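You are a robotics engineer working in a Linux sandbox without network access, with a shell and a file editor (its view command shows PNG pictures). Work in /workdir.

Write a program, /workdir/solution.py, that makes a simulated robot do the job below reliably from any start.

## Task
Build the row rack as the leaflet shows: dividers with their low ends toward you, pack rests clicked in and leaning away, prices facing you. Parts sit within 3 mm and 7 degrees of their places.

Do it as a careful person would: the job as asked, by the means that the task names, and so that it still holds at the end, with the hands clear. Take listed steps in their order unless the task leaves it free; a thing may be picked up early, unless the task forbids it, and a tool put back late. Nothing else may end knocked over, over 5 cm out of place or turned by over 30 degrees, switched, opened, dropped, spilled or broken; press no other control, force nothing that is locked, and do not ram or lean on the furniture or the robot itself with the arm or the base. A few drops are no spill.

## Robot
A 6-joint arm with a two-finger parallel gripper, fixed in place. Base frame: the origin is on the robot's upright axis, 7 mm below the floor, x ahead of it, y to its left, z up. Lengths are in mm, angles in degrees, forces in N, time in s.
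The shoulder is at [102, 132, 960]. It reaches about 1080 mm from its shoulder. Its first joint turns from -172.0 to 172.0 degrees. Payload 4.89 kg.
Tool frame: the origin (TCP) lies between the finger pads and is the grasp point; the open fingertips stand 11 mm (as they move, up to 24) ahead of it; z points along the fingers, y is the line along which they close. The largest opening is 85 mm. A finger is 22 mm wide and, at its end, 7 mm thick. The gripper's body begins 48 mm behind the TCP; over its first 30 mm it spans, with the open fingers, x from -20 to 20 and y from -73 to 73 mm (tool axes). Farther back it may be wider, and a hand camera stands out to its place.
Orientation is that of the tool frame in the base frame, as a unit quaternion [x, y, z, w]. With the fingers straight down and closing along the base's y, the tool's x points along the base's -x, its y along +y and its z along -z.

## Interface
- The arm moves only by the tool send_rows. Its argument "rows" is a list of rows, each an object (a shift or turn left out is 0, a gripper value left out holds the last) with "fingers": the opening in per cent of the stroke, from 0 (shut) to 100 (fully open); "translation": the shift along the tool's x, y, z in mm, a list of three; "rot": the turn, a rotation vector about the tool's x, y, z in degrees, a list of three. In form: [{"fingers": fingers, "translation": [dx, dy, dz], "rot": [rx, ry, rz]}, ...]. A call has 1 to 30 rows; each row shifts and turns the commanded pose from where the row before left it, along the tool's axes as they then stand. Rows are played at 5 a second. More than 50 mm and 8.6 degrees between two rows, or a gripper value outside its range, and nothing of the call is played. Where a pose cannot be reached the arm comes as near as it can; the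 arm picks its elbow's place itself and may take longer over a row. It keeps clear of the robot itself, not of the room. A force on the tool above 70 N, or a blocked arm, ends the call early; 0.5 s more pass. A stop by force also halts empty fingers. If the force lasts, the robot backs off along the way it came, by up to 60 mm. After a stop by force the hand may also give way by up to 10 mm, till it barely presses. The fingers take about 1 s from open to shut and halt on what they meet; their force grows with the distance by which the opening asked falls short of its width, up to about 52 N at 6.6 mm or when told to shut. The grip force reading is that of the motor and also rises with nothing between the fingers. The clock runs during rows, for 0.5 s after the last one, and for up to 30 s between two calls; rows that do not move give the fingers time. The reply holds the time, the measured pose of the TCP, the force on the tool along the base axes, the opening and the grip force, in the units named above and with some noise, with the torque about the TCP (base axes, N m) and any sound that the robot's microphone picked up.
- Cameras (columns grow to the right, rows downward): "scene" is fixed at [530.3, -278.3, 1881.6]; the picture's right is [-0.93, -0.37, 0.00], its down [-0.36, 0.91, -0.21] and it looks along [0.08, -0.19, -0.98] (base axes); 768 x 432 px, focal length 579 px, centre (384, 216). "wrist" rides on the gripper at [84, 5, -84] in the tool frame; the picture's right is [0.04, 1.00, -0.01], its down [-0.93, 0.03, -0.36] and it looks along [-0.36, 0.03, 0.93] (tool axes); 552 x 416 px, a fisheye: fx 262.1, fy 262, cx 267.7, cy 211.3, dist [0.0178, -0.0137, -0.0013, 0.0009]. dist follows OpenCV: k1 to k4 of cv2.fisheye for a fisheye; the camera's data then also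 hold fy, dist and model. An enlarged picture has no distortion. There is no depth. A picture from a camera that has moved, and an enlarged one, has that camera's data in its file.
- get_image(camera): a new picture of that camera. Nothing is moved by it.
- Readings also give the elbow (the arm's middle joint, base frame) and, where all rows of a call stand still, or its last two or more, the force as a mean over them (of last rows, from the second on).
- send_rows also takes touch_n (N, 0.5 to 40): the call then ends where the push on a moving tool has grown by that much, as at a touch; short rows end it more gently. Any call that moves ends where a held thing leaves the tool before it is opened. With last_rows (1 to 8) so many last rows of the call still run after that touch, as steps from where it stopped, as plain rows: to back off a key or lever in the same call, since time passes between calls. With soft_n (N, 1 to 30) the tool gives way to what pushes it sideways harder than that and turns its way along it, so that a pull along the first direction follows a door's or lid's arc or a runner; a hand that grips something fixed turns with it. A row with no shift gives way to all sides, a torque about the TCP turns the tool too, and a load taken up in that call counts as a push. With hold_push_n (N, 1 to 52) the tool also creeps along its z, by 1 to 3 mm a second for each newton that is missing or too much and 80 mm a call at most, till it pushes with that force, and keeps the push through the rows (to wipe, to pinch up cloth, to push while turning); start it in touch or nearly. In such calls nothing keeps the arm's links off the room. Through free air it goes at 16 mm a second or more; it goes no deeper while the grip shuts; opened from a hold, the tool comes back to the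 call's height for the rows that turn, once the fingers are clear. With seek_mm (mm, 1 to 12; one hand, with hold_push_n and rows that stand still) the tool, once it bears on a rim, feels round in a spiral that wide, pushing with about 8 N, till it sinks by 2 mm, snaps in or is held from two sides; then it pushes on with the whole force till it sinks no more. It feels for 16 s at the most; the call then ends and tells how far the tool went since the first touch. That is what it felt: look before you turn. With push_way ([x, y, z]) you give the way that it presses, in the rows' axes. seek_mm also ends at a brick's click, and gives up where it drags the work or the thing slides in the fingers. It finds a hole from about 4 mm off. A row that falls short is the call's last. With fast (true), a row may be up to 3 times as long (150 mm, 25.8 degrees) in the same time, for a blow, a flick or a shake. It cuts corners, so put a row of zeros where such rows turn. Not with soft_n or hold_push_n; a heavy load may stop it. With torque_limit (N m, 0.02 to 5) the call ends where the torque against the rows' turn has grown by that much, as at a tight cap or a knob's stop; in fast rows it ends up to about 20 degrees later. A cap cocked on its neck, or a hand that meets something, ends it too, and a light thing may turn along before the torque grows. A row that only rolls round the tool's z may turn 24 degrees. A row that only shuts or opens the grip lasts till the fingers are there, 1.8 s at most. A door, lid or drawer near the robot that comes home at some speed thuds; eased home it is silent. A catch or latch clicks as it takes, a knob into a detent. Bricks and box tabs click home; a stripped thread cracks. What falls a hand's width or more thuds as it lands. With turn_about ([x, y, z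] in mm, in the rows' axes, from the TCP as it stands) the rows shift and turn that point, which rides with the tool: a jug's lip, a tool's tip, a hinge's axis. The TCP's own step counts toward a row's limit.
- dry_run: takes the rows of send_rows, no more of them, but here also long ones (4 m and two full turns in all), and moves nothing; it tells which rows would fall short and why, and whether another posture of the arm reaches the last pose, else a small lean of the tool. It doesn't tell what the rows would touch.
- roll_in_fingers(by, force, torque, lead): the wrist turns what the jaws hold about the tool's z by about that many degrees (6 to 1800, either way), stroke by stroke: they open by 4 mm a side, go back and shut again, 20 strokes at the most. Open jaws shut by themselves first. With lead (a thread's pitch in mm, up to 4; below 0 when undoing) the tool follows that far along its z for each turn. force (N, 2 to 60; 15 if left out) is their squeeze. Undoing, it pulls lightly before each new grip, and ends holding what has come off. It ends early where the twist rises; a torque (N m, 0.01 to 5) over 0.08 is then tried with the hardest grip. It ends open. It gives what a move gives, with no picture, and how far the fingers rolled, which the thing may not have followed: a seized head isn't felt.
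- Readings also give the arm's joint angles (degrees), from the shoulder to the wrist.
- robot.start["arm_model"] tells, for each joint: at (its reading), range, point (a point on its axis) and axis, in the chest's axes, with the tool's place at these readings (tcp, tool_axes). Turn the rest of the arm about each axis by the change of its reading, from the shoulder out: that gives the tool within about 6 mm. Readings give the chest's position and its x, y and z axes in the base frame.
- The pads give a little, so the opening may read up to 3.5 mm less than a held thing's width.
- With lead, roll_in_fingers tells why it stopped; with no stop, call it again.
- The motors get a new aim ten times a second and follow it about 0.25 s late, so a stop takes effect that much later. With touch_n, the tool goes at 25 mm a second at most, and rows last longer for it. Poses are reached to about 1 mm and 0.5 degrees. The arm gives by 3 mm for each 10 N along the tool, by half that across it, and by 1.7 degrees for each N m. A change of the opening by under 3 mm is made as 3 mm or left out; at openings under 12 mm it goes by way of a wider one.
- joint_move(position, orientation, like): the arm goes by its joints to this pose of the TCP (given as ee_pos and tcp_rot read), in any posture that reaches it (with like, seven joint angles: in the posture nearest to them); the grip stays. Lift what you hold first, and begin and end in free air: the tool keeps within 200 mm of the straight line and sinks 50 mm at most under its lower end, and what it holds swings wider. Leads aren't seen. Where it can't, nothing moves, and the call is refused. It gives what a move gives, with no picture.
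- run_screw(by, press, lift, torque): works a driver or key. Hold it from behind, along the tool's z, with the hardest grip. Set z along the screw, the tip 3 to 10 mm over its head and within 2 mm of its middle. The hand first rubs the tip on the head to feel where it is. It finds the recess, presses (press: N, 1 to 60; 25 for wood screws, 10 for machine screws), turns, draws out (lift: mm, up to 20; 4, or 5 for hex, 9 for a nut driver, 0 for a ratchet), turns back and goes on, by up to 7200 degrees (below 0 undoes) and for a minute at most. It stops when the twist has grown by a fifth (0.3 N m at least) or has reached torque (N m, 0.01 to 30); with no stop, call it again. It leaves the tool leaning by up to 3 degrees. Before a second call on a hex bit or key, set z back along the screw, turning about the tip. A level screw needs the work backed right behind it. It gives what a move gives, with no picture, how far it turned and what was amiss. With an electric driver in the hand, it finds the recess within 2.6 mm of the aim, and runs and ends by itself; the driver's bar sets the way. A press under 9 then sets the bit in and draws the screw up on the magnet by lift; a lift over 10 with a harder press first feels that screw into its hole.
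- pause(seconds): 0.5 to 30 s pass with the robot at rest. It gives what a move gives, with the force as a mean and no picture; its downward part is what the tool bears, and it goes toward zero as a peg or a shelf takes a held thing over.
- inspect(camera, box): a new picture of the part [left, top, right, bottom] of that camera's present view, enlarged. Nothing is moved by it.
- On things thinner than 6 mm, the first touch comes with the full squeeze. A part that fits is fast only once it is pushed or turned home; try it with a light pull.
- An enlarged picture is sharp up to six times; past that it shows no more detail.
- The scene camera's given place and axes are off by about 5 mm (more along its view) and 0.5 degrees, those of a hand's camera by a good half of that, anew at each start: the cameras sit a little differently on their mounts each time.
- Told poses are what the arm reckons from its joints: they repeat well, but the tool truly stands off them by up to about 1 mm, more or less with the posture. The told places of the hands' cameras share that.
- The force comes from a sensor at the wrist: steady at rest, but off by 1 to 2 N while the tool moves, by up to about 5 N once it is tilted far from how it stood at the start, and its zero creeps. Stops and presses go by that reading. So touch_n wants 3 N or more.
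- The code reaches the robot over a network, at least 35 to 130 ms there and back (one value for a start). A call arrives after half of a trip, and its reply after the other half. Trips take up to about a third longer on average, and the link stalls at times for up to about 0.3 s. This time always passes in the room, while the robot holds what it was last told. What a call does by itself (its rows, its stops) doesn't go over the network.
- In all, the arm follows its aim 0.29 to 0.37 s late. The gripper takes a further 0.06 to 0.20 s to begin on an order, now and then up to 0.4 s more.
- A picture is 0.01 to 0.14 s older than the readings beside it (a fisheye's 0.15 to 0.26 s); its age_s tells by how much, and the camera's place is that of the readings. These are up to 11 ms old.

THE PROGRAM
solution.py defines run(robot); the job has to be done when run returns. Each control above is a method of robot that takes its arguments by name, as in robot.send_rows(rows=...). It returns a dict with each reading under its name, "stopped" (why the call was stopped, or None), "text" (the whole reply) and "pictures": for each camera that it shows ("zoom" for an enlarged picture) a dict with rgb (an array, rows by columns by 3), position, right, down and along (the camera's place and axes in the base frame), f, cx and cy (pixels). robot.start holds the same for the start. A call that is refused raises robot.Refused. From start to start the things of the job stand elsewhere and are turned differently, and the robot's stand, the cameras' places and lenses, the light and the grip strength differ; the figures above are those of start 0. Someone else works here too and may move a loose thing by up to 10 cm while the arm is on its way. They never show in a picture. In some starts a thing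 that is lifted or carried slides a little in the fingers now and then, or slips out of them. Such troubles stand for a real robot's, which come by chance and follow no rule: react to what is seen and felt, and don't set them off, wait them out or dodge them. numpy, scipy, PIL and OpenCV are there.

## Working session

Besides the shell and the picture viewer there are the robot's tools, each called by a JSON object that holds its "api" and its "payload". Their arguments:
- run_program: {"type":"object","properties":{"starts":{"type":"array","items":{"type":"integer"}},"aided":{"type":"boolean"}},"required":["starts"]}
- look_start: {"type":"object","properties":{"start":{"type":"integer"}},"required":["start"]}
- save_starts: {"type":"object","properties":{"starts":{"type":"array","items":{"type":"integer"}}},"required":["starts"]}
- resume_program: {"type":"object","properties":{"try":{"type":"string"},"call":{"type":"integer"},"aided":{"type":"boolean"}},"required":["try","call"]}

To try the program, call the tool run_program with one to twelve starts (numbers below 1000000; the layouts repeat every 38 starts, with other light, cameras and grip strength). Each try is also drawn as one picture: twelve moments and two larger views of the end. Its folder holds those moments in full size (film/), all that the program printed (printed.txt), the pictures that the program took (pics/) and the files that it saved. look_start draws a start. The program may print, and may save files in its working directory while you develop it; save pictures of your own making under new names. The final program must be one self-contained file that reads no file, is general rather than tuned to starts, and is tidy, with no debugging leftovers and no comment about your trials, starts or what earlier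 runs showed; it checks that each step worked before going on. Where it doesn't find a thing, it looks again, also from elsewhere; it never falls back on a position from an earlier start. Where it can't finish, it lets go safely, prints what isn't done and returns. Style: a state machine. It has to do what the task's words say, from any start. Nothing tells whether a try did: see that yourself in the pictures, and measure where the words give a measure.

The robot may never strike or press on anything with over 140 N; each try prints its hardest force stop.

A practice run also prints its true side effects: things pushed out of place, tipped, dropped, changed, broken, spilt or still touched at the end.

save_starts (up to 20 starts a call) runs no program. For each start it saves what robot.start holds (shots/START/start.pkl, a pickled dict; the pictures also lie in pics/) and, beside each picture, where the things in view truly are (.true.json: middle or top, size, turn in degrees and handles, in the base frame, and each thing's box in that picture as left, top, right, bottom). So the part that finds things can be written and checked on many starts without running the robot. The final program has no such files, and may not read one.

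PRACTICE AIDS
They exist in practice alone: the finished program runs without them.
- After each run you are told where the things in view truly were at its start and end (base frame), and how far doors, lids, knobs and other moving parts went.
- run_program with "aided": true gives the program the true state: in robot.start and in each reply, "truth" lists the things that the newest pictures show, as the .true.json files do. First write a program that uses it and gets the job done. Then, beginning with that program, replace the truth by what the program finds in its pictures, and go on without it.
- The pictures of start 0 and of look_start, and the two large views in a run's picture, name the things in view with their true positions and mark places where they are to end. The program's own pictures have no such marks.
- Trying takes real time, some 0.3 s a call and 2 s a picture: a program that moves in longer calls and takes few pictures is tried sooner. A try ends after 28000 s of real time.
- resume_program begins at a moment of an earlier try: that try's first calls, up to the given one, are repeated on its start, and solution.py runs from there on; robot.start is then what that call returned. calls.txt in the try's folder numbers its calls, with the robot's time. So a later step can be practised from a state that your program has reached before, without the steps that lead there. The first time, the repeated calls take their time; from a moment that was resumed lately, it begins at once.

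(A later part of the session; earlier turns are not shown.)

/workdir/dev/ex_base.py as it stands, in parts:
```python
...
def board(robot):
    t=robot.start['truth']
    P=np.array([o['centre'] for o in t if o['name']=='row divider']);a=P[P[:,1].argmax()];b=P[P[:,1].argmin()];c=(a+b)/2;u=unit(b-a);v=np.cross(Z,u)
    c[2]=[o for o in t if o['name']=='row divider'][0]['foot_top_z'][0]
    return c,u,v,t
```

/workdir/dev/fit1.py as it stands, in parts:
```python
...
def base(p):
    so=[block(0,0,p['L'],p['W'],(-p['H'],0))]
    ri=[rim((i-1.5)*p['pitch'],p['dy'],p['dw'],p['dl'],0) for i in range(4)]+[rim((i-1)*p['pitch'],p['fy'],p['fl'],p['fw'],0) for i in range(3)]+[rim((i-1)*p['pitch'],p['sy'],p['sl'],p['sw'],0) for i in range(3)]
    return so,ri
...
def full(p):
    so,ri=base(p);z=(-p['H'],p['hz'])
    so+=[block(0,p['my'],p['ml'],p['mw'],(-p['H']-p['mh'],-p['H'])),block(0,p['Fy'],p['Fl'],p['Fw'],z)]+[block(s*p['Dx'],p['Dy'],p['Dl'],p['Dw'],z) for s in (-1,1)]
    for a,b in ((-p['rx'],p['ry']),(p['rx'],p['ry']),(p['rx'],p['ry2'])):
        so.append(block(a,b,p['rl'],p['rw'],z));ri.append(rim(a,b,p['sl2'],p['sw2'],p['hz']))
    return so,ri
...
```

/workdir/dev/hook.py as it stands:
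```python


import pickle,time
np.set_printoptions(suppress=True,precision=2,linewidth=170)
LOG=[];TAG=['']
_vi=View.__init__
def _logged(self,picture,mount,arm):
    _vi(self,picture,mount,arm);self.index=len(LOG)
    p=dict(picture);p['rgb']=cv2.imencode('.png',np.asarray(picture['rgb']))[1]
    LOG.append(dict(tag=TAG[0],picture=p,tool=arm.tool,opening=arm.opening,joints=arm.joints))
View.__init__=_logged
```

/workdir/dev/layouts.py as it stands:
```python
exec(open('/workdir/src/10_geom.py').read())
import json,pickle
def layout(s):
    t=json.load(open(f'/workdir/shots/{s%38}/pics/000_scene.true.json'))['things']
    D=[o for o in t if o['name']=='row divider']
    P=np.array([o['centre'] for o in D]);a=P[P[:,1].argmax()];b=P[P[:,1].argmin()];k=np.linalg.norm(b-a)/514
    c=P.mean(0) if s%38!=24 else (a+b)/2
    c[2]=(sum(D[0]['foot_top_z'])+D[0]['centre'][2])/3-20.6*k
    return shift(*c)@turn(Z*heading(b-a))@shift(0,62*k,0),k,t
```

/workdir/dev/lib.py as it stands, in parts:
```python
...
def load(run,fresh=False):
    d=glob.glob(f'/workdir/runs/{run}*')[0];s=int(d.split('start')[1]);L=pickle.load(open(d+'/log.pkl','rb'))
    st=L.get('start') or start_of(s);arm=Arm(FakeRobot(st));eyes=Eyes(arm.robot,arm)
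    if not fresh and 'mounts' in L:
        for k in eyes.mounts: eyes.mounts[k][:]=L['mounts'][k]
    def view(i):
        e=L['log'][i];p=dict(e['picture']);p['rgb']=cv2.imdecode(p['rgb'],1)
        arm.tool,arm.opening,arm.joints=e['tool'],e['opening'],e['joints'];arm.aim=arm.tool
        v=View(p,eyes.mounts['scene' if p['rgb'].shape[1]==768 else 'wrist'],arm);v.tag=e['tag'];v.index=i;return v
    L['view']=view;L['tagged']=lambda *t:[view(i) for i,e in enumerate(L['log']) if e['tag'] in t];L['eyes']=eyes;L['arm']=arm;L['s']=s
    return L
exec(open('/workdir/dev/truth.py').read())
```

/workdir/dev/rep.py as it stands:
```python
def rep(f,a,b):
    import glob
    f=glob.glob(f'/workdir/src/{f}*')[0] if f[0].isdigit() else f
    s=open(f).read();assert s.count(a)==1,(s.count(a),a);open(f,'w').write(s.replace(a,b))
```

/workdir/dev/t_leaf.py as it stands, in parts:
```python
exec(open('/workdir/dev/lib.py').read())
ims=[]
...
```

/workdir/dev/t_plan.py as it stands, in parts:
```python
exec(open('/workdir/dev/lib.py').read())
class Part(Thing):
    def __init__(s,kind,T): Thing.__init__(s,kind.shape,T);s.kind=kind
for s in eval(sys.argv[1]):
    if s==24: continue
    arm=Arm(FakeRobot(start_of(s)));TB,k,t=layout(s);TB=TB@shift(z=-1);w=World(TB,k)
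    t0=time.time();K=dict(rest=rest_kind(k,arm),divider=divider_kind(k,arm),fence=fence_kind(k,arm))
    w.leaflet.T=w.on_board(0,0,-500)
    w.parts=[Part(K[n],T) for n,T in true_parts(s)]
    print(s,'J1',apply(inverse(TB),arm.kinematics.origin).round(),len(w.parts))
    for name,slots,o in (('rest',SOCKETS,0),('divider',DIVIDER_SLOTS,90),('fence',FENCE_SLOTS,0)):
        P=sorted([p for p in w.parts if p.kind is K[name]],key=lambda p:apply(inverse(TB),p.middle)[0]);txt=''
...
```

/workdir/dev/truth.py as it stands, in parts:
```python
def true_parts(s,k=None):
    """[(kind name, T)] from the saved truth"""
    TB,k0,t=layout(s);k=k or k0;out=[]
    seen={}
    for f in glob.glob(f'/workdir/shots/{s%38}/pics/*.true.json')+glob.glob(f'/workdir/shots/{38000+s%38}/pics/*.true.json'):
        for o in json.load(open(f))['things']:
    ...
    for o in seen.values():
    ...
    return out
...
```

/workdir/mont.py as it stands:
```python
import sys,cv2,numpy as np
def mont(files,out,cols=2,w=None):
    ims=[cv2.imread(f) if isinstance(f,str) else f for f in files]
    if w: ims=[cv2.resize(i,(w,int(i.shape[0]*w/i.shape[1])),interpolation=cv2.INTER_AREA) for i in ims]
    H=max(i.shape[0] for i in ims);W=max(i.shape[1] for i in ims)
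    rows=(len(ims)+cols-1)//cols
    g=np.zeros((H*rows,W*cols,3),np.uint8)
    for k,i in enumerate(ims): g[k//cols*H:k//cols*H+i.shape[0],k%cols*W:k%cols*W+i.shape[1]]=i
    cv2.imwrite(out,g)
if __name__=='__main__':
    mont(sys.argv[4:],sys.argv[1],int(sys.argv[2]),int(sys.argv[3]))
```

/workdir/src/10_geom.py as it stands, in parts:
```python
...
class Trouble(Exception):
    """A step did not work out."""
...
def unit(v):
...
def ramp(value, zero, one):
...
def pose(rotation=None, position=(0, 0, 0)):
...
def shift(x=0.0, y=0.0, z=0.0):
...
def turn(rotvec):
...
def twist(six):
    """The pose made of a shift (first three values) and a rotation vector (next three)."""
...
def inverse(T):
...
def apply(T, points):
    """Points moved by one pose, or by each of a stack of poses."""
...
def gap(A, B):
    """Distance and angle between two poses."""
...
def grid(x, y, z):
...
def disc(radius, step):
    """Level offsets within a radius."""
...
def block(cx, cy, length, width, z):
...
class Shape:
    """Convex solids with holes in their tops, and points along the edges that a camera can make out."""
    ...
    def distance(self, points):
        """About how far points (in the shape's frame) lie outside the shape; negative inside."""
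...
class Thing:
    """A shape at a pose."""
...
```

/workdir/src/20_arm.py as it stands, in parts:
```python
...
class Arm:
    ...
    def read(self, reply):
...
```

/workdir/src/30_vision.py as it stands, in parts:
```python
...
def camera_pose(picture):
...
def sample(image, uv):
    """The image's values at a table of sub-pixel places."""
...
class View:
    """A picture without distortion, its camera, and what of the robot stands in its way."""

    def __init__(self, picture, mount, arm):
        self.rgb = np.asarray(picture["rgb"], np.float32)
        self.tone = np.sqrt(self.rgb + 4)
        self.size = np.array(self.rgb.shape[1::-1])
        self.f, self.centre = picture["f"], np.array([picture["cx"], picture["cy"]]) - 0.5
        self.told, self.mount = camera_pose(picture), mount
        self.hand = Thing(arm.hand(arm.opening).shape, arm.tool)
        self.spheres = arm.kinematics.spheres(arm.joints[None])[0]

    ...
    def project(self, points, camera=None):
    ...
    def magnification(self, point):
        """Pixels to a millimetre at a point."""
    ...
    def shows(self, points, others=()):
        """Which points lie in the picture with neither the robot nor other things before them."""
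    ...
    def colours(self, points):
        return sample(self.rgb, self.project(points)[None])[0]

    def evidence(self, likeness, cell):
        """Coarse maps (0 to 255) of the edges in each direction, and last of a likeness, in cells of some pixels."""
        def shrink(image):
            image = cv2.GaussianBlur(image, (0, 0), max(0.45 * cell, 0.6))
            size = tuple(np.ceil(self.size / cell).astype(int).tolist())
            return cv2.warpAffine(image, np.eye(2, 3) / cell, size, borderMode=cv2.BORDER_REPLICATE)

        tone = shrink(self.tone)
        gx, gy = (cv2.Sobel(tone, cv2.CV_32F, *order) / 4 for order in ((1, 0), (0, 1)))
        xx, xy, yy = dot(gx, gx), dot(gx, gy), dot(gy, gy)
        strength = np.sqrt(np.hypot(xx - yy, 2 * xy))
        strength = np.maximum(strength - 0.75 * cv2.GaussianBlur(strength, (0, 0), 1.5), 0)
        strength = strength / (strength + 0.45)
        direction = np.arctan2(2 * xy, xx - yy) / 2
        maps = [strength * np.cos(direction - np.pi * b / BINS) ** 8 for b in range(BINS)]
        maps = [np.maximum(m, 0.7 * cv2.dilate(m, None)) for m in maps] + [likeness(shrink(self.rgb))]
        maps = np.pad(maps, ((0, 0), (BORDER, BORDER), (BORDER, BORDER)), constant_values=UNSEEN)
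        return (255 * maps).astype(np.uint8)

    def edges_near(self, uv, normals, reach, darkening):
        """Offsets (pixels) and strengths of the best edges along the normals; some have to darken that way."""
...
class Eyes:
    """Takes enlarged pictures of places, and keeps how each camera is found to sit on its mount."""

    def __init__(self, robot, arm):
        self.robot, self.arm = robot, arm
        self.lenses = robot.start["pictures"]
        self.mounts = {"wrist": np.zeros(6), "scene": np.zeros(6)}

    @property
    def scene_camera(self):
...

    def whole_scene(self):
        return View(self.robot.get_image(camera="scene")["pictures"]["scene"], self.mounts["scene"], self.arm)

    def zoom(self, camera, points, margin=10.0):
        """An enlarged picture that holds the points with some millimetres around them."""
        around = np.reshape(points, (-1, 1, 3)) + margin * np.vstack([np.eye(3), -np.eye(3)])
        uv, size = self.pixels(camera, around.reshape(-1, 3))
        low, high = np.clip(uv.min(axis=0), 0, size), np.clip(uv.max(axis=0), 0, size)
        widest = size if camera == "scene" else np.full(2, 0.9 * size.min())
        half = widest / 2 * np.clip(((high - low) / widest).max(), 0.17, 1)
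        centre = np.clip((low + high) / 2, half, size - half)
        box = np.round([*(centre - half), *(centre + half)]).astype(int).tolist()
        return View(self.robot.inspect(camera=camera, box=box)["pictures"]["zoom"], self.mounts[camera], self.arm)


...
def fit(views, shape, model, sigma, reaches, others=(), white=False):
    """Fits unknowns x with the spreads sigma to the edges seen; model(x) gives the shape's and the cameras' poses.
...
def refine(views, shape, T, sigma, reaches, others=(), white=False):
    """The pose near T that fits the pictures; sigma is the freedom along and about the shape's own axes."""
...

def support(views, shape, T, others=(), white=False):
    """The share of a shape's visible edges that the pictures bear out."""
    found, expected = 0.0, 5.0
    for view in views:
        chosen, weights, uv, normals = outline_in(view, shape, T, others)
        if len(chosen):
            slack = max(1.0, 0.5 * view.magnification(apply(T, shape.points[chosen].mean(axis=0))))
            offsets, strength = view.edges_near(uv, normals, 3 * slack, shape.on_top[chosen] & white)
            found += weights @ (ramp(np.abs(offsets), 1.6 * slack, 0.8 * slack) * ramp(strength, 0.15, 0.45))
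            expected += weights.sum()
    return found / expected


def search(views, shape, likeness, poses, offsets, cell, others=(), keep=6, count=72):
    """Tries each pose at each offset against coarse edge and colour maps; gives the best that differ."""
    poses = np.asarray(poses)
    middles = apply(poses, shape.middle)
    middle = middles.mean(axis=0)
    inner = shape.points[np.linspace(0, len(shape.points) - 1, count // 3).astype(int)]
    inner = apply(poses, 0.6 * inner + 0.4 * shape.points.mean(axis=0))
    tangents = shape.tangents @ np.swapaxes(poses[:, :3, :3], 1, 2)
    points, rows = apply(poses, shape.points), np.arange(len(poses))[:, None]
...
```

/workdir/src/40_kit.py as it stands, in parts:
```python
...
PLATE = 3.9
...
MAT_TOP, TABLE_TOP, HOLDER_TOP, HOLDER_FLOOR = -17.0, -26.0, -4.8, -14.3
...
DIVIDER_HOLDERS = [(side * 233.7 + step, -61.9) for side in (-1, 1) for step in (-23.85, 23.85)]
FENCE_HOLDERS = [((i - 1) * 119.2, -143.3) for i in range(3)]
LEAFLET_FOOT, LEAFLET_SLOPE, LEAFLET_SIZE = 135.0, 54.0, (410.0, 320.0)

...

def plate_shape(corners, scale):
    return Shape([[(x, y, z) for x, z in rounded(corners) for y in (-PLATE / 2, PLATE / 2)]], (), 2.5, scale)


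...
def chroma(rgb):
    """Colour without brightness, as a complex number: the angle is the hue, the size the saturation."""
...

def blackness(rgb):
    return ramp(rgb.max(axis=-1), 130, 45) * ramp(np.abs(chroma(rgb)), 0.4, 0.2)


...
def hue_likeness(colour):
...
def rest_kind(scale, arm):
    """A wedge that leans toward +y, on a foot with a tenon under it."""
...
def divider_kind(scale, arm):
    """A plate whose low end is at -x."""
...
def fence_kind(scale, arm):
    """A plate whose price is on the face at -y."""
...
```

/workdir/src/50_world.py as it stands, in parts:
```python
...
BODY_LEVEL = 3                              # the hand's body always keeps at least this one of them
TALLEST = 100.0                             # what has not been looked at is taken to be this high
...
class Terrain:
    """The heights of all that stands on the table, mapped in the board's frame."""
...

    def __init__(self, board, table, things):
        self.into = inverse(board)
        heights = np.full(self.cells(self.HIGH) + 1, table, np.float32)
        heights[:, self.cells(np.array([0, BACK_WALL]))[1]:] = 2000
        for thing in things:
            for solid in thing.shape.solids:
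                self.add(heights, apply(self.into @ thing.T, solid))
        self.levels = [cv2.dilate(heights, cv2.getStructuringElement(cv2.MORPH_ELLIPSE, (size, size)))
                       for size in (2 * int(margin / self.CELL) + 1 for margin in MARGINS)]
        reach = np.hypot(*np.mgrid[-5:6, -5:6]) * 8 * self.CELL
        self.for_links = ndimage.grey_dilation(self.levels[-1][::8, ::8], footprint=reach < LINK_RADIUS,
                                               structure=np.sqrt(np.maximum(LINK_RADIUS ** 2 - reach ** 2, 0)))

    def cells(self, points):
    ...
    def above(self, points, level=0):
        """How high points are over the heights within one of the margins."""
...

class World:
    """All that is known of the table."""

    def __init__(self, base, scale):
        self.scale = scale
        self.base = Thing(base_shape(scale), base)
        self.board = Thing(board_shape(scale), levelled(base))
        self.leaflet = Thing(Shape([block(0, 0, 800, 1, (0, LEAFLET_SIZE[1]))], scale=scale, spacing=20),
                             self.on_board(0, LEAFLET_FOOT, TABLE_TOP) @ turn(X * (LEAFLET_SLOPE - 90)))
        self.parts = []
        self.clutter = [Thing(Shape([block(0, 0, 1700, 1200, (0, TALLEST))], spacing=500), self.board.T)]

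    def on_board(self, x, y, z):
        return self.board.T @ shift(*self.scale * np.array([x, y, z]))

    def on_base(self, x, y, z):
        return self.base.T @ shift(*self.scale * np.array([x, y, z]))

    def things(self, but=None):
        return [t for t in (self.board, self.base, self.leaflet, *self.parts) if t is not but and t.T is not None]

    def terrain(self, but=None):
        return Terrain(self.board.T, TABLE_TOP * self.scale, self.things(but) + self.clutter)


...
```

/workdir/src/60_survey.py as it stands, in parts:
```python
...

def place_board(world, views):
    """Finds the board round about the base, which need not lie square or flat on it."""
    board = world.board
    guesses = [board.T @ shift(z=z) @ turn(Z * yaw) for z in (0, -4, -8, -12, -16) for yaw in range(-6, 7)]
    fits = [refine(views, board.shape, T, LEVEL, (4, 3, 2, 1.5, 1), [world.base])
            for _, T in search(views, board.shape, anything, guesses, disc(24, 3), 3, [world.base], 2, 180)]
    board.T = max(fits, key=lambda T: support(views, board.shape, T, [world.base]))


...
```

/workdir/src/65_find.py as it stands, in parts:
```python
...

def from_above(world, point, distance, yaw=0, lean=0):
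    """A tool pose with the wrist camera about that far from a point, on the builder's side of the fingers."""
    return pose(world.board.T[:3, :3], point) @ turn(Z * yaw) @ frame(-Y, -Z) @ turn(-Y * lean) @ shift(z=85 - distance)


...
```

View /tmp/m.png

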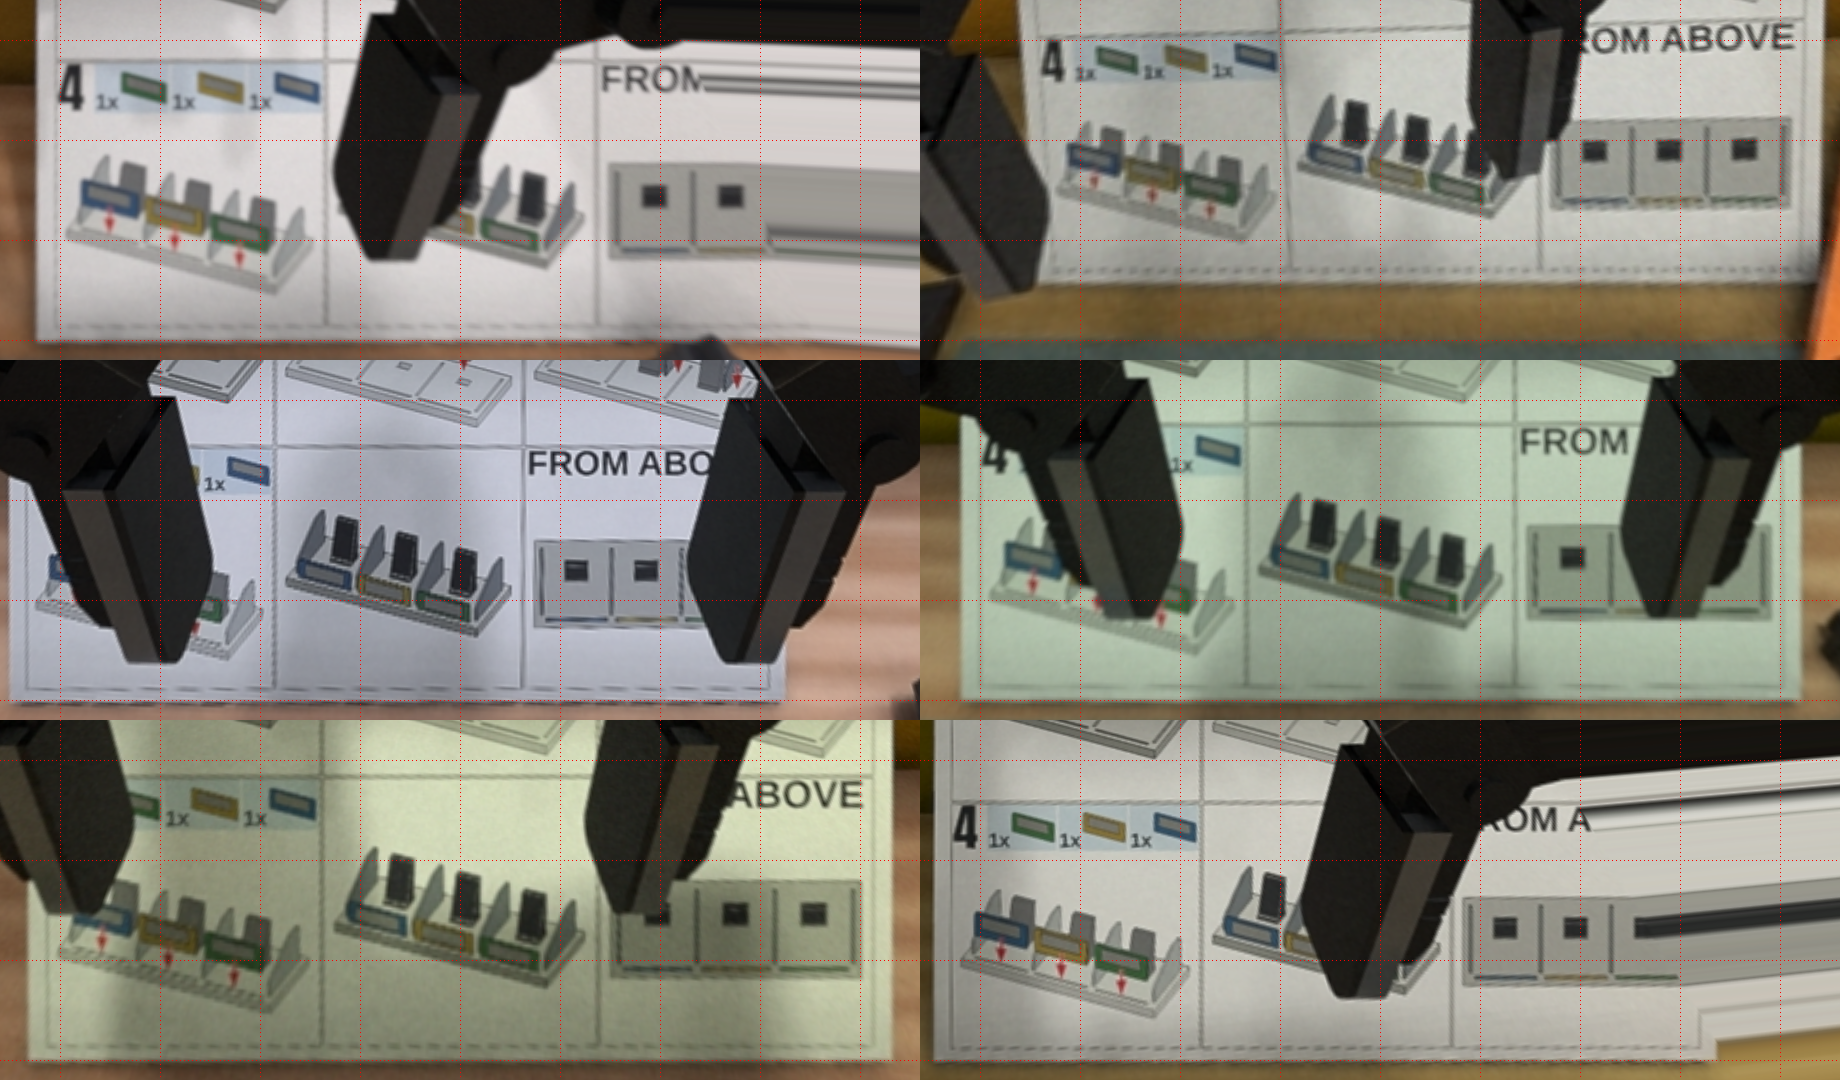

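```bash
cd /workdir && python - <<'E'
exec(open('dev/rep.py').read())
rep('30','''    def __init__(self, picture, mount, arm):
''','''    def __init__(self, picture, mount, tint, arm):
''')
rep('30','self.told, self.mount = camera_pose(picture), mount','self.told, self.mount, self.tint = camera_pose(picture), mount, tint')
rep('30','return sample(self.rgb, self.project(points)[None])[0]','''uv = np.clip(np.round(self.project(points)), 0, self.size - 1).astype(int)
        return self.rgb[uv[..., 1], uv[..., 0]] / self.tint''')
rep('30','likeness(shrink(self.rgb))','likeness(shrink(self.rgb) / self.tint)')
rep('30','''and keeps how each camera is found to sit on its mount.''','''and keeps how each camera is found to sit and to tint what it sees.''')
rep('30','''"scene": np.zeros(6)}
''','''"scene": np.zeros(6)}
        self.tints = {"wrist": np.ones(3), "scene": np.ones(3)}
''')
rep('30','''    def whole_scene(self):
        return View(self.robot.get_image(camera="scene")["pictures"]["scene"], self.mounts["scene"], self.arm)
''','''    def view(self, camera, picture):
        return View(picture, self.mounts[camera], self.tints[camera], self.arm)

    def whole_scene(self):
        return self.view("scene", self.robot.get_image(camera="scene")["pictures"]["scene"])
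''')
rep('30','''View(self.robot.inspect(camera=camera, box=box)["pictures"]["zoom"], self.mounts[camera], self.arm)''','''self.view(camera, self.robot.inspect(camera=camera, box=box)["pictures"]["zoom"])''')
rep('40','LEAFLET_FOOT, LEAFLET_SLOPE, LEAFLET_SIZE = 135.0, 54.0, (410.0, 320.0)','''LEAFLET_FOOT, LEAFLET_SLOPE, LEAFLET_SIZE = (0.0, 135.0, -20.0), 60.0, (420.0, 305.0)
DRAWN_FENCES = [[(x + 32.2 * i, 69 - 8 * i, 0) for x in (-173.5, -39.5)] for i in range(3)]   # in its last drawings''')
rep('40','''def plate_shape(''','''def leaflet_shape(width, scale):
    return Shape([block(0, LEAFLET_SIZE[1] / 2, width, LEAFLET_SIZE[1], (-2, 0))], (), 6.0, scale)


def plate_shape(''')
rep('50','''        self.leaflet = Thing(Shape([block(0, 0, 800, 1, (0, LEAFLET_SIZE[1]))], scale=scale, spacing=20),
                             self.on_board(0, LEAFLET_FOOT, TABLE_TOP) @ turn(X * (LEAFLET_SLOPE - 90)))
        self.parts = []
        self.clutter = [Thing(Shape([block(0, 0, 1700, 1200, (0, TALLEST))], spacing=500), self.board.T)]
''','''        self.leaflet = Thing(leaflet_shape(850, 1.08), self.on_board(*LEAFLET_FOOT) @ turn(X * LEAFLET_SLOPE))
        self.parts = []
        self.clutter = None   # points on things that don't belong to the kit, once they have been looked for
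''')
rep('50','''        return Terrain(self.board.T, TABLE_TOP * self.scale, self.things(but) + self.clutter)''','''        if self.clutter is None:
            return Terrain(self.board.T, TALLEST, [self.leaflet])
        return Terrain(self.board.T, TABLE_TOP * self.scale, self.things(but), self.clutter)''')
rep('50','def __init__(self, board, table, things):','def __init__(self, board, table, things, clutter=()):')
rep('50','''        heights[:, self.cells(np.array([0, BACK''','''        clutter = apply(self.into, np.reshape(clutter, (-1, 3)))
        np.maximum.at(heights, tuple(self.cells(clutter).T), clutter[:, 2])
        heights = cv2.morphologyEx(cv2.dilate(heights, None), cv2.MORPH_CLOSE, np.ones((25, 25)))
        heights[:, self.cells(np.array([0, BACK''')
rep('50','''class World:''','''class Part(Thing):
    """A part of the kit; its pose is None while it is held or lost."""

    def __init__(self, kind, likeness, homes):
        super().__init__(kind.shape, None)
        self.kind, self.likeness, self.homes = kind, likeness, homes
        self.home = None   # the one of its homes that it has been fitted in


class World:''')
rep('dev/hook.py','picture,mount,arm):\n    _vi(self,picture,mount,arm)','picture,mount,tint,arm):\n    _vi(self,picture,mount,tint,arm)')
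rep('dev/lib.py',"View(p,eyes.mounts['scene' if p['rgb'].shape[1]==768 else 'wrist'],arm)","eyes.view('scene' if p['rgb'].shape[1]==768 else 'wrist',p)")
E
cat >> src/65_find.py <<'E'


def place_leaflet(world, views):
    """Finds the leaflet, which leans somewhere behind the board."""
    shape, stand = leaflet_shape(LEAFLET_SIZE[0], 1.0), world.on_board(*LEAFLET_FOOT) @ turn(X * LEAFLET_SLOPE)
    sized = [stand @ np.diag([size, size, size, 1]) for size in np.arange(0.88, 1.12, 0.015)]
    offsets = grid(range(-260, 261, 4), range(-28, 41, 4), [0]) @ world.board.T[:3, :3].T
    found = []
    for _, T in search(views, shape, brightness, sized, offsets, 4, keep=4, count=150):
        size = np.linalg.norm(T[:3, 0])
        sheet = Thing(leaflet_shape(LEAFLET_SIZE[0], size), pose(T[:3, :3] / size, T[:3, 3]))
        sheet.T = refine(views, sheet.shape, sheet.T, (5, 5, 5, 1, 1, 1), (6, 4, 3), white=True)
        found.append(sheet)
    world.leaflet = max(found, key=lambda sheet: support(views, sheet.shape, sheet.T, white=True, slack=3.0))


def read_leaflet(world, views):
    """Balances the cameras' colours on the paper, and gives the colours of the drawn fences from left to right."""
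    sheet = world.leaflet

    def seen(view, points):
        points = apply(sheet.T, sheet.shape.scale * points)
        return view.colours(points[view.shows(points)])

    for tint in {id(view.tint): view.tint for view in views}.values():
        paper = np.vstack([seen(v, grid(range(-190, 191, 10), (15, 25), [0])) for v in views if v.tint is tint])
        if len(paper) > 20:
            tint *= np.median(paper / paper.mean(axis=1, keepdims=True).clip(1), axis=0)
    colours = []
    for spots in DRAWN_FENCES:
        patch = grid(range(-11, 12), range(-8, 9), [0])
        samples = [seen(view, patch + spot) for view in views for spot in spots]
        tones = np.array([chroma(rgb).mean() for rgb in samples if len(rgb) == len(patch)] or [0j])
        colours.append(complex(np.median(tones.real), np.median(tones.imag)))
    if min(map(abs, colours)) < 0.06 or min(abs(np.angle(a / b)) for a, b in itertools.combinations(colours, 2)) < 0.5:
        raise Trouble("the colours on the leaflet can't be told apart")
    return colours


def resemblance(views, world, part, points):
    """How much the pictures look like a part at each of some points."""
    total, count = np.zeros(len(points)), np.full(len(points), 0.3)
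    for view in views:
        shown = view.shows(points, [other for other in world.things(part) if other in world.parts])
        total += shown * part.likeness(view.colours(points))
        count += shown
    return total / count


def best_match(views, world, part, guesses):
    """How well the pictures bear out the best of some guesses at a part's pose, and that pose made exact."""
    shape, others, best = part.shape, world.things(part), (0.0, None)
    inner = 0.8 * shape.points[::4] + 0.2 * shape.points.mean(axis=0)
    for T in guesses:
        near = [view for view in views if view.shows(apply(T, inner)).any()]
        near = sorted(near, key=lambda view: -view.magnification(T[:3, 3]))[:7]
        T = refine(near, shape, T, (5, 5, 5, 8, 8, 8), (5, 4, 3, 2, 1.5, 1), others)
        overlaps = any(other.shape.distance(apply(inverse(other.T) @ T, inner)).clip(0).mean() < 4
                       for other in others if other in world.parts)
        score = support(near, shape, T, others) * ramp(resemblance(near, world, part, apply(T, inner)).mean(), 0, 0.35)
        if score > best[0] and not overlaps:
            best = score, T
    return best


def standing_guesses(views, world, part, spots, yaws):
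    """The likeliest upright poses of a plate round about some spots of the board."""
    poses = [world.on_board(0, 0, MAT_TOP + 1.5) @ turn(Z * yaw) for yaw in yaws]
    offsets = world.scale * spots @ world.board.T[:3, :3].T
    return [T for _, T in search(views, part.shape, part.likeness, poses, offsets, 2, world.things(part), 4)]


def lying_guesses(views, world, part, spots, keep):
    """The likeliest poses of a part that lies on whatever is at some spots (in the base frame)."""
    ground = Terrain(world.board.T, TABLE_TOP * world.scale, [world.board, world.base])
    spots = spots - np.outer(ground.above(spots, BODY_LEVEL), Z)
    spots = np.vstack([spots + Z * rise for rise in (-4, 0, 4, 9, 14)])
    lying = [pose(world.board.T[:3, :3]) @ turn(Z * yaw) @ T for yaw in range(0, 360, 8) for T in part.kind.lying]
    alike = resemblance(views, world, part, spots + apply(lying[0], part.shape.middle))
    spots = spots[np.argsort(-alike)[:max(np.sum(alike > 0.4), 50)]]
    return [T for _, T in search(views, part.shape, part.likeness, lying, spots, 3, world.things(part), keep)]


def price_side(views, world, part):
    """Positive where a fence's face at -y is the one with the white label, negative where it is the plain one."""
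    label = apply(part.T, world.scale * grid(range(-30, 31, 4), [0], range(20, 33, 3)))
    evidence = 0.0
    for view in views:
        shown, facing = view.shows(label, world.things(part)), unit(part.middle - view.eye) @ part.T[:3, 1]
        plain = part.likeness(view.colours(label[shown] - np.sign(facing) * PLATE / 2 * part.T[:3, 1]))
        evidence += np.sign(facing) * ramp(abs(facing), 0.15, 0.35) * np.sum(1 - 2 * plain) / len(label)
    return evidence


def turn_by_price(views, world, part):
    """Settles which way round a fence stands, and tells whether the pictures left no doubt of it."""
    evidence = price_side(views, world, part) if part.kind.name == "fence" else 1.0
    if evidence < 0:
        part.T = part.T @ turn(Z * 180)
    return abs(evidence) > 0.4


def take_stock(views, world):
    """Looks for each part where such parts are laid out; those that aren't seen there keep no pose."""
    def adopt(part, guesses):
        part.score, T = best_match(views, world, part, guesses)
        part.T = T if part.score > SEEN else None

    rests, dividers, fences = (list(same) for _, same in itertools.groupby(world.parts, lambda part: part.kind))
    for part, at in zip(dividers, DIVIDER_HOLDERS):
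        adopt(part, [world.on_board(*at, HOLDER_FLOOR) @ turn(Z * yaw) @ turn(X * lean)
                     for yaw in (-90, 90) for lean in (-4, 0, 4)])
    for part in fences:
        adopt(part, standing_guesses(views, world, part, grid(range(-170, 171, 2), range(-190, -100, 2), [0]),
                                     range(-24, 25, 3)))
    table = apply(world.board.T, grid(range(-450, 680, 3), range(-400, 260, 3), [0]))
    guesses = lying_guesses(views, world, rests[0], table, 150)
    for part in rests:
        while part.T is None and guesses:
            near = [gap(T @ shift(*part.shape.middle), guesses[0] @ shift(*part.shape.middle))[0] < 35 for T in guesses]
            adopt(part, list(itertools.compress(guesses, near))[:6])
            guesses = [T for T, taken in zip(guesses, near) if not taken]
E
sed -i 's/^def from_above/SEEN = 0.55   # least share of its edges that shows where a part is\n\n\ndef from_above/' src/65_find.py
python - <<'E'
exec(open('/workdir/dev/rep.py').read())
rep('30','def support(views, shape, T, others=(), white=False):','def support(views, shape, T, others=(), white=False, slack=0.7):')
rep('30','''that the pictures bear out."""''','''that the pictures bear out to within some slack (mm)."""''')
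rep('30','''            slack = max(1.0, 0.5 * view.magnification(apply(T, shape.points[chosen].mean(axis=0))))
            offsets, strength = view.edges_near(uv, normals, 3 * slack, shape.on_top[chosen] & white)
            found += weights @ (ramp(np.abs(offsets), 1.6 * slack, 0.8 * slack) * ramp(strength, 0.15, 0.45))''','''            pixels = max(1.0, slack * view.magnification(apply(T, shape.points[chosen].mean(axis=0))))
            offsets, strength = view.edges_near(uv, normals, 3 * pixels, shape.on_top[chosen] & white)
            found += weights @ (ramp(np.abs(offsets), 1.6 * pixels, 0.8 * pixels) * ramp(strength, 0.15, 0.45))''')
E
cat > dev/t_stock.py <<'E'
exec(open('/workdir/dev/lib.py').read())
for d in sorted(glob.glob('runs/'+sys.argv[1])):
    L=load(d[5:]);w=World(L['base'],L['scale']);w.board.T=L['board'];k=w.scale;arm=L['arm']
    vs=L['tagged']('survey','over','tile')[2:];t0=time.time()
    place_leaflet(w,vs);C=read_leaflet(w,vs);t1=time.time()
    print(d[-2:],'leaflet',(inverse(w.board.T)@w.leaflet.T)[:3,3].round(),'%.2f %.2f'%(w.leaflet.shape.scale,support(vs,w.leaflet.shape,w.leaflet.T,white=True,slack=3)),np.angle(C,deg=True).round(),np.abs(C),L['eyes'].tints['wrist'])
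    R,D,F=rest_kind(k,arm),divider_kind(k,arm),fence_kind(k,arm)
    w.parts=[Part(R,blackness,[]) for i in range(3)]+[Part(D,greyness,[]) for i in range(4)]+[Part(F,hue_likeness(c),[]) for c in C]
    t2=time.time();take_stock(vs,w);TP=true_parts(L['s']);o=''
    for p in w.parts:
        if p.T is None: o+=' NONE(%.2f)'%getattr(p,'score',-1);continue
        e=price_side(vs,w,p) if p.kind is F else 0;turn_by_price(vs,w,p)
        g=min(gap(p.T@shift(*p.shape.middle),T@shift(*p.shape.middle)) for n,T in TP);o+=' %s%.2f(%.1f,%.0f)'%(p.kind.name[0],p.score,*g)+('%.1f'%abs(e) if e else '')
    print('  ',o,'%.1f %.1f %.1f'%(t1-t0,t2-t1,time.time()-t2))
    pickle.dump(([p.T for p in w.parts],w.leaflet.T,w.leaflet.shape.scale),open(d+'/stock.pkl','wb'))
E
python dev/t_stock.py '022*'
```

```text
Traceback (most recent call last):
  File "/workdir/dev/t_stock.py", line 5, in <module>
    place_leaflet(w,vs);C=read_leaflet(w,vs);t1=time.time()
                          ~~~~~~~~~~~~^^^^^^
  File "/workdir/src/65_find.py", line 63, in read_leaflet
    raise Trouble("the colours on the leaflet can't be told apart")
Trouble: the colours on the leaflet can't be told apart
```

```bash
cd /workdir && cat > dev/t_leaf.py <<'E'
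exec(open('/workdir/dev/lib.py').read())
ims=[]
for d in sorted(glob.glob('runs/022_*')):
    L=load(d[5:]);w=World(L['base'],L['scale']);w.board.T=L['board'];k=w.scale
    vs=L['tagged']('survey','over','tile')[2:];t0=time.time()
    place_leaflet(w,vs);S=w.leaflet
    print(d[-2:],'leaflet',(inverse(w.board.T)@w.leaflet.T)[:3,3].round(),'%.2f %.2f'%(w.leaflet.shape.scale,support(vs,w.leaflet.shape,w.leaflet.T,white=True,slack=3)))
    try: C=read_leaflet(w,vs)
    except Trouble as e: C=e.__traceback__.tb_next.tb_frame.f_locals['colours']
    print(np.angle(C,deg=True).round(),np.abs(C),L['eyes'].tints)
    u,v=np.meshgrid(np.arange(-230,230,.7),np.arange(120,-10,-.7));P=apply(S.T,S.shape.scale*np.stack([u,v,0*u],-1))
    vw=L['tagged']('over')[2]
    im=(sample(vw.rgb,vw.project(P))/vw.tint).clip(0,255)[:,:,::-1].astype('u1').copy()
    for x,y,z in np.reshape(DRAWN_FENCES,(-1,3)): cv2.rectangle(im,(int((x+219)/.7),int((112-y)/.7)),(int((x+241)/.7),int((128-y)/.7)),(0,0,255))
    ims.append(im)
mont(ims,'/tmp/m.png',2)
E
python dev/t_leaf.py
```

```text
02 leaflet [105. 135. -19.] 0.90 0.83
[-91.  39.  76.] [0.01 0.06 0.02] {'wrist': array([1.05, 1.06, 0.9 ]), 'scene': array([1.01, 1.05, 0.94])}
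07 leaflet [ -0. 135. -20.] 1.00 0.91
[111.  78. 135.] [0.03 0.11 0.06] {'wrist': array([0.98, 0.99, 1.02]), 'scene': array([1.  , 1.  , 1.01])}
09 leaflet [197. 130. -20.] 1.03 0.91
[-140.   45.  112.] [0.1  0.17 0.08] {'wrist': array([1.01, 0.99, 0.99]), 'scene': array([0.99, 1.  , 1.01])}
11 leaflet [-66. 145. -18.] 0.97 0.97
[-152.   54.  115.] [0.09 0.15 0.08] {'wrist': array([1.01, 1.01, 0.97]), 'scene': array([1.05, 1.01, 0.93])}
12 leaflet [ -0. 137. -21.] 0.95 0.99
[-151.   54.  126.] [0.09 0.11 0.06] {'wrist': array([0.97, 0.99, 1.04]), 'scene': array([0.99, 0.98, 1.02])}
17 leaflet [ 33. 131. -21.] 0.88 0.89
[ 47. 115. 170.] [0.11 0.06 0.  ] {'wrist': array([0.98, 1.07, 0.95]), 'scene': array([0.99, 1.07, 0.94])}
23 leaflet [ 79. 134. -21.] 1.03 0.91
[-159.   51.  111.] [0.07 0.1  0.07] {'wrist': array([1.04, 1.07, 0.9 ]), 'scene': array([1.02, 1.07, 0.91])}
30 leaflet [150. 145. -19.] 0.94 0.95
[-148.   45.  109.] [0.11 0.18 0.11] {'wrist': array([1.03, 1.01, 0.96]), 'scene': array([0.99, 1.03, 0.98])}
```

View /tmp/m.png

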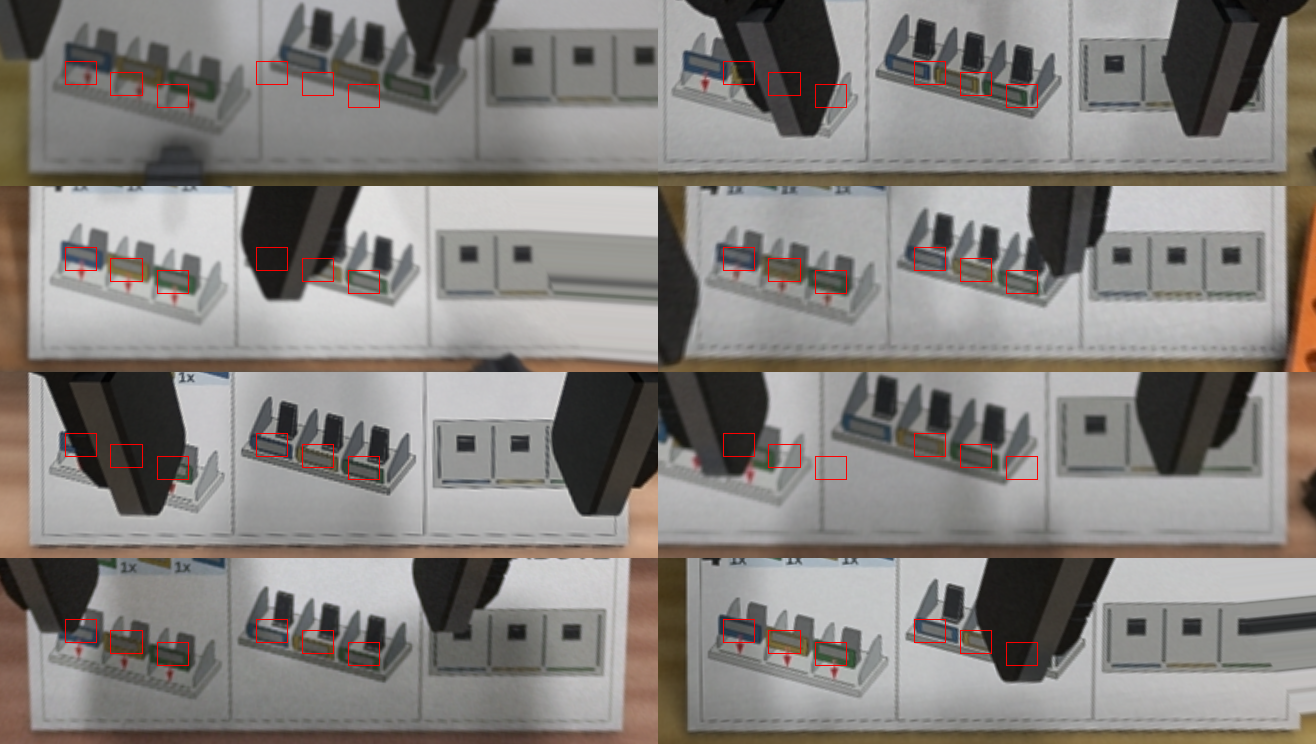

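```bash
cd /workdir && python - <<'E'
s=open('src/65_find.py').read()
a=s.index('def place_leaflet');b=s.index('def read_leaflet')
s=s[:a]+'''def place_leaflet(world, views):
    """Finds the leaflet: the stretch of paper that leans somewhere behind the board."""
    stand, along = world.on_board(*LEAFLET_FOOT) @ turn(X * LEAFLET_SLOPE), np.arange(-500, 500, 2)
    strip = apply(stand, grid(along, range(25, 45, 4), [0]))
    paper = np.cumsum(resemblance(views, paperiness, strip).reshape(len(along), -1).mean(axis=1) - 0.45)
    right = np.argmax(paper - np.minimum.accumulate(paper))
    left, right = along[np.argmin(paper[:right + 1])], along[right]
    size, T = (right - left) / LEAFLET_SIZE[0], stand @ shift((left + right) / 2)
    if not 0.75 < size < 1.3:
        raise Trouble("the leaflet is not to be seen")
    cameras = [view.camera for view in views]
    x = fit(views, leaflet_shape(LEAFLET_SIZE[0], size), lambda v: (T @ twist(v) @ np.diag([*[1 + v[6]] * 3, 1]), cameras),
            (10, 10, 10, 0.3, 0.3, 0.3, 0.03), (20, 16, 12, 9, 6, 4, 3), white=True)
    world.leaflet = Thing(leaflet_shape(LEAFLET_SIZE[0], size * (1 + x[6])), T @ twist(x))


'''+s[b:]
a=s.index('def resemblance');b=s.index('def best_match')
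s=s[:a]+s[b:]
s=s.replace('resemblance(near, world, part, apply(T, inner)).mean()','resemblance(near, part.likeness, apply(T, inner), others).mean()')
s=s.replace('resemblance(views, world, part, spots + apply(lying[0], part.shape.middle))','resemblance(views, part.likeness, spots + apply(lying[0], part.shape.middle), world.things(part))')
open('src/65_find.py','w').write(s)
exec(open('/workdir/dev/rep.py').read())
rep('30','def search(','''def resemblance(views, likeness, points, others=()):
    """The mean likeness with which the pictures show each of some points."""
    total, count = np.zeros(len(points)), np.full(len(points), 0.3)
    for view in views:
        shown = view.shows(points, others)
        total += shown * likeness(view.colours(points))
        count += shown
    return total / count


def search(''')
rep('40','def blackness','''def paperiness(rgb):
    return ramp(rgb.min(axis=-1), 40, 80) * ramp(np.abs(chroma(rgb)), 0.32, 0.2)


def blackness''')
rep('65','colours)) < 0.06','colours)) < 0.03')
E
python dev/t_leaf.py | cut -c1-70;python dev/t_stock.py '022*02'
```

```text
02 leaflet [130. 135. -20.] 1.01 0.96
[-149.   50.  100.] [0.07 0.11 0.07] {'wrist': array([1.05, 1.06, 0.89
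07 leaflet [-13. 135. -21.] 1.06 0.99
[-153.   53.  126.] [0.07 0.13 0.06] {'wrist': array([0.98, 0.99, 1.02
09 leaflet [200. 131. -20.] 1.05 0.98
[-142.   46.  115.] [0.11 0.17 0.08] {'wrist': array([1.01, 0.99, 0.99
11 leaflet [-67. 146. -20.] 0.98 0.98
[-152.   54.  116.] [0.09 0.15 0.08] {'wrist': array([1.01, 1.01, 0.97
02 leaflet [130. 135. -20.] 1.01 0.96 [-149.   50.  100.] [0.07 0.11 0.07] [1.05 1.06 0.89]
    p0.76(1.9,3) p0.82(2.7,4) NONE(0.35) d0.95(0.7,1) d0.87(1.2,0) d0.91(1.5,1) d0.88(0.8,1) f0.91(0.7,1)7.1 f0.96(0.4,1)6.6 f0.92(1.4,1)4.6 0.3 0.5 104.1Traceback (most recent call last):
  File "/workdir/dev/t_leaf.py", line 6, in <module>
    place_leaflet(w,vs);S=w.leaflet
    ~~~~~~~~~~~~~^^^^^^
  File "/workdir/src/65_find.py", line 39, in place_leaflet
    raise Trouble("the leaflet is not to be seen")
Trouble: the leaflet is not to be seen
```

```bash
cd /workdir && python - <<'E'
exec(open('/workdir/dev/rep.py').read())
s=open('src/65_find.py').read()
a=s.index('def read_leaflet');b=s.index('    if min(map(abs, colours))')
s=s[:a]+'''def read_leaflet(world, views):
    """The colours of the fences that the leaflet draws, from left to right."""
    sheet, colours = world.leaflet, []
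    for spots in DRAWN_FENCES:
        patches = [apply(sheet.T, sheet.shape.scale * (grid(range(-11, 12), range(-8, 9), [0]) + at)) for at in spots]
        tones = [chroma(view.colours(patch)).mean() for view in views for patch in patches if view.shows(patch).all()]
        colours.append(complex(np.median(np.real(tones or 0)), np.median(np.imag(tones or 0))))
'''+s[b:]
a=s.index('def lying_guesses');b=s.index('def price_side')
s=s[:a]+'''def likely_spots(views, world, part, low, high, count):
    """The middles of the blobs most like a part, between two corners (x, y) of the table."""
    xs, ys = (np.arange(a, b, 4.0) for a, b in zip(low, high))
    spots = world.ground(apply(world.board.T, grid(xs, ys, [0]))) + 10 * Z
    alike = resemblance(views, part.likeness, spots, world.things(part)).reshape(len(xs), len(ys))
    blobs = ndimage.gaussian_filter(alike, 2.5) - 0.8 * ndimage.gaussian_filter(alike, 10)
    peaks = np.flatnonzero(blobs == ndimage.maximum_filter(blobs, 11))
    return spots[peaks[np.argsort(-blobs.flat[peaks])[:count]]]


def lying_guesses(views, world, part, spot, radius):
    """The likeliest poses of a part that lies on whatever is near a spot."""
    spots = world.ground(spot + disc(radius, 3))
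    spots = np.vstack([spots + Z * rise for rise in (-4, 0, 4, 9, 14)])
    lying = [turn(Z * yaw) @ T for yaw in range(0, 360, 8) for T in part.kind.lying]
    return [T for _, T in search(views, part.shape, part.likeness, lying, spots, 3, world.things(part))]


'''+s[b:]
a=s.index('    table = apply(world.board.T, grid(range(-450')
s=s[:a]+'''    spots = list(likely_spots(views, world, rests[0], *TABLE, 12))
    for part in rests:
        while part.T is None and spots:
            adopt(part, lying_guesses(views, world, part, spots.pop(0), 21))
'''
open('src/65_find.py','w').write(s)
rep('40','0.32, 0.2)\n\n\ndef black','0.16, 0.08)\n\n\ndef black')
rep('40','LEAFLET_FOOT, LEAFLET_SLOPE,','TABLE = (-470.0, -420.0), (700.0, 270.0)\nLEAFLET_FOOT, LEAFLET_SLOPE,')
rep('50','''    def things(self''','''    def ground(self, points):
        """The points on the table, the board or the base under some points."""
        bare = Terrain(self.board.T, TABLE_TOP * self.scale, [self.board, self.base])
        return points - np.outer(bare.above(points, BODY_LEVEL), Z)

    def things(self''')
rep('60','''    place_board(world, views)
''','''    white = apply(world.base.T, grid(range(-140, 141, 7), range(-35, 51, 7), [0]))
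    for tint in eyes.tints.values():
        rgb = np.vstack([view.colours(white[view.shows(white)]) for view in views if view.tint is tint])
        rgb = rgb[rgb.max(axis=1) <= max(245, np.percentile(rgb.max(axis=1), 30))]
        tint *= np.median(rgb / rgb.mean(axis=1, keepdims=True).clip(1), axis=0)
    place_board(world, views)
''')
rep('dev/lib.py',"    return L\n","""    if 'tints' in L and not fresh:
        for k in eyes.tints: eyes.tints[k][:]=L['tints'][k]
    elif 'base' in L and not fresh:
        white=apply(L['base'],grid(range(-140, 141, 7), range(-35, 51, 7), [0]))
        for tint in eyes.tints.values():
            rgb=np.vstack([v.colours(white[v.shows(white)]) for v in L['tagged']('survey')[1:] if v.tint is tint]);rgb = rgb[rgb.max(axis=1) <= max(245, np.percentile(rgb.max(axis=1), 30))]
            tint*=np.median(rgb/rgb.mean(axis=1,keepdims=True).clip(1),axis=0)
    return L
""")
E
python dev/t_stock.py '022*0?' > /tmp/a.txt 2>&1 & python dev/t_stock.py '022*[123]?'; wait; cat /tmp/a.txt
```

```text
11 leaflet [-67. 146. -20.] 0.98 0.98 [-170.   52.   93.] [0.05 0.19 0.1 ] [0.99 1.   1.01]
    p0.78(2.7,2) p0.73(1.8,1) p0.69(1.7,2) d0.86(2.7,1) d0.87(1.7,1) d0.91(1.2,0) d0.93(1.9,0) f0.91(1.5,0)5.7 f0.95(1.7,0)5.7 f0.91(1.4,1)4.8 0.4 0.5 24.3
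12 leaflet [ -0. 137. -21.] 0.96 0.99 [-142.   51.  114.] [0.09 0.13 0.06] [0.95 0.98 1.07]
    p0.71(4.7,5) p0.79(2.2,2) p0.71(222.8,167) d0.87(5.0,1) d0.85(3.4,1) d0.93(3.3,1) d0.91(3.8,0) NONE(0.50) f0.91(2.5,1)3.7 f0.91(4.3,1)1.9 0.4 0.6 23.5
17 leaflet [  0. 131. -21.] 1.04 0.99 [-176.   43.   81.] [0.04 0.13 0.08] [0.96 1.07 0.97]
    p0.82(1.1,2) p0.76(1.0,17) p0.79(2.0,1) d0.85(2.5,2) d0.88(2.0,1) d0.85(1.9,1) d0.81(1.3,1) f0.86(1.1,0)2.5 f0.93(1.5,1)5.5 f0.71(1.2,1)3.0 0.4 0.4 23.2
23 leaflet [ 76. 134. -20.] 1.01 0.99 [177.  47.  87.] [0.04 0.17 0.1 ] [1.01 1.06 0.93]
    p0.79(0.8,3) p0.82(1.6,3) p0.75(3.1,2) d0.91(2.8,1) d0.92(1.1,1) d0.89(1.2,0) d0.84(0.7,1) f0.74(0.9,0)4.2 f0.97(0.8,1)4.8 f0.90(0.6,0)4.4 0.3 0.5 16.6
30 leaflet [155. 146. -21.] 0.96 0.99 [-156.   43.   91.] [0.07 0.23 0.13] [1.   1.01 1.  ]
    p0.72(1.5,15) p0.80(2.0,3) p0.74(1.9,3) d0.92(3.6,2) d0.95(2.0,0) d0.91(1.0,1) d0.91(1.4,2) f0.65(5.4,4)5.5 f0.82(1.9,1)4.8 NONE(0.53) 0.3 0.4 18.5
02 leaflet [130. 135. -20.] 1.01 0.96 [-163.   48.   81.] [0.03 0.15 0.1 ] [1.02 1.05 0.93]
    p0.64(2.0,2) p0.79(1.8,2) p0.61(352.8,133) d0.95(0.7,1) d0.87(1.2,0) d0.91(1.5,1) d0.88(0.8,1) f0.91(0.7,1)7.1 f0.96(0.4,1)6.4 NONE(0.30) 0.4 0.4 23.2
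07 leaflet [-13. 135. -21.] 1.06 0.99 [-157.   48.   96.] [0.04 0.16 0.07] [0.96 0.99 1.05]
    p0.86(1.2,5) p0.79(2.2,7) p0.83(2.4,1) d0.87(1.4,1) d0.94(1.3,1) d0.84(1.4,1) d0.96(1.9,3) f0.93(0.3,1)1.9 f0.81(4.7,8)1.6 NONE(0.00) 0.3 0.5 22.5
09 leaflet [200. 131. -20.] 1.05 0.98 [-147.   45.   92.] [0.07 0.2  0.1 ] [0.99 0.99 1.02]
    p0.69(1.4,3) p0.66(1.7,3) p0.74(2.9,2) d0.92(3.4,0) d0.88(2.4,1) d0.91(1.8,1) d0.74(1.5,1) f0.74(6.4,5)3.7 f0.89(1.6,1)3.7 f0.90(1.7,1)1.5 0.4 0.5 21.6
```

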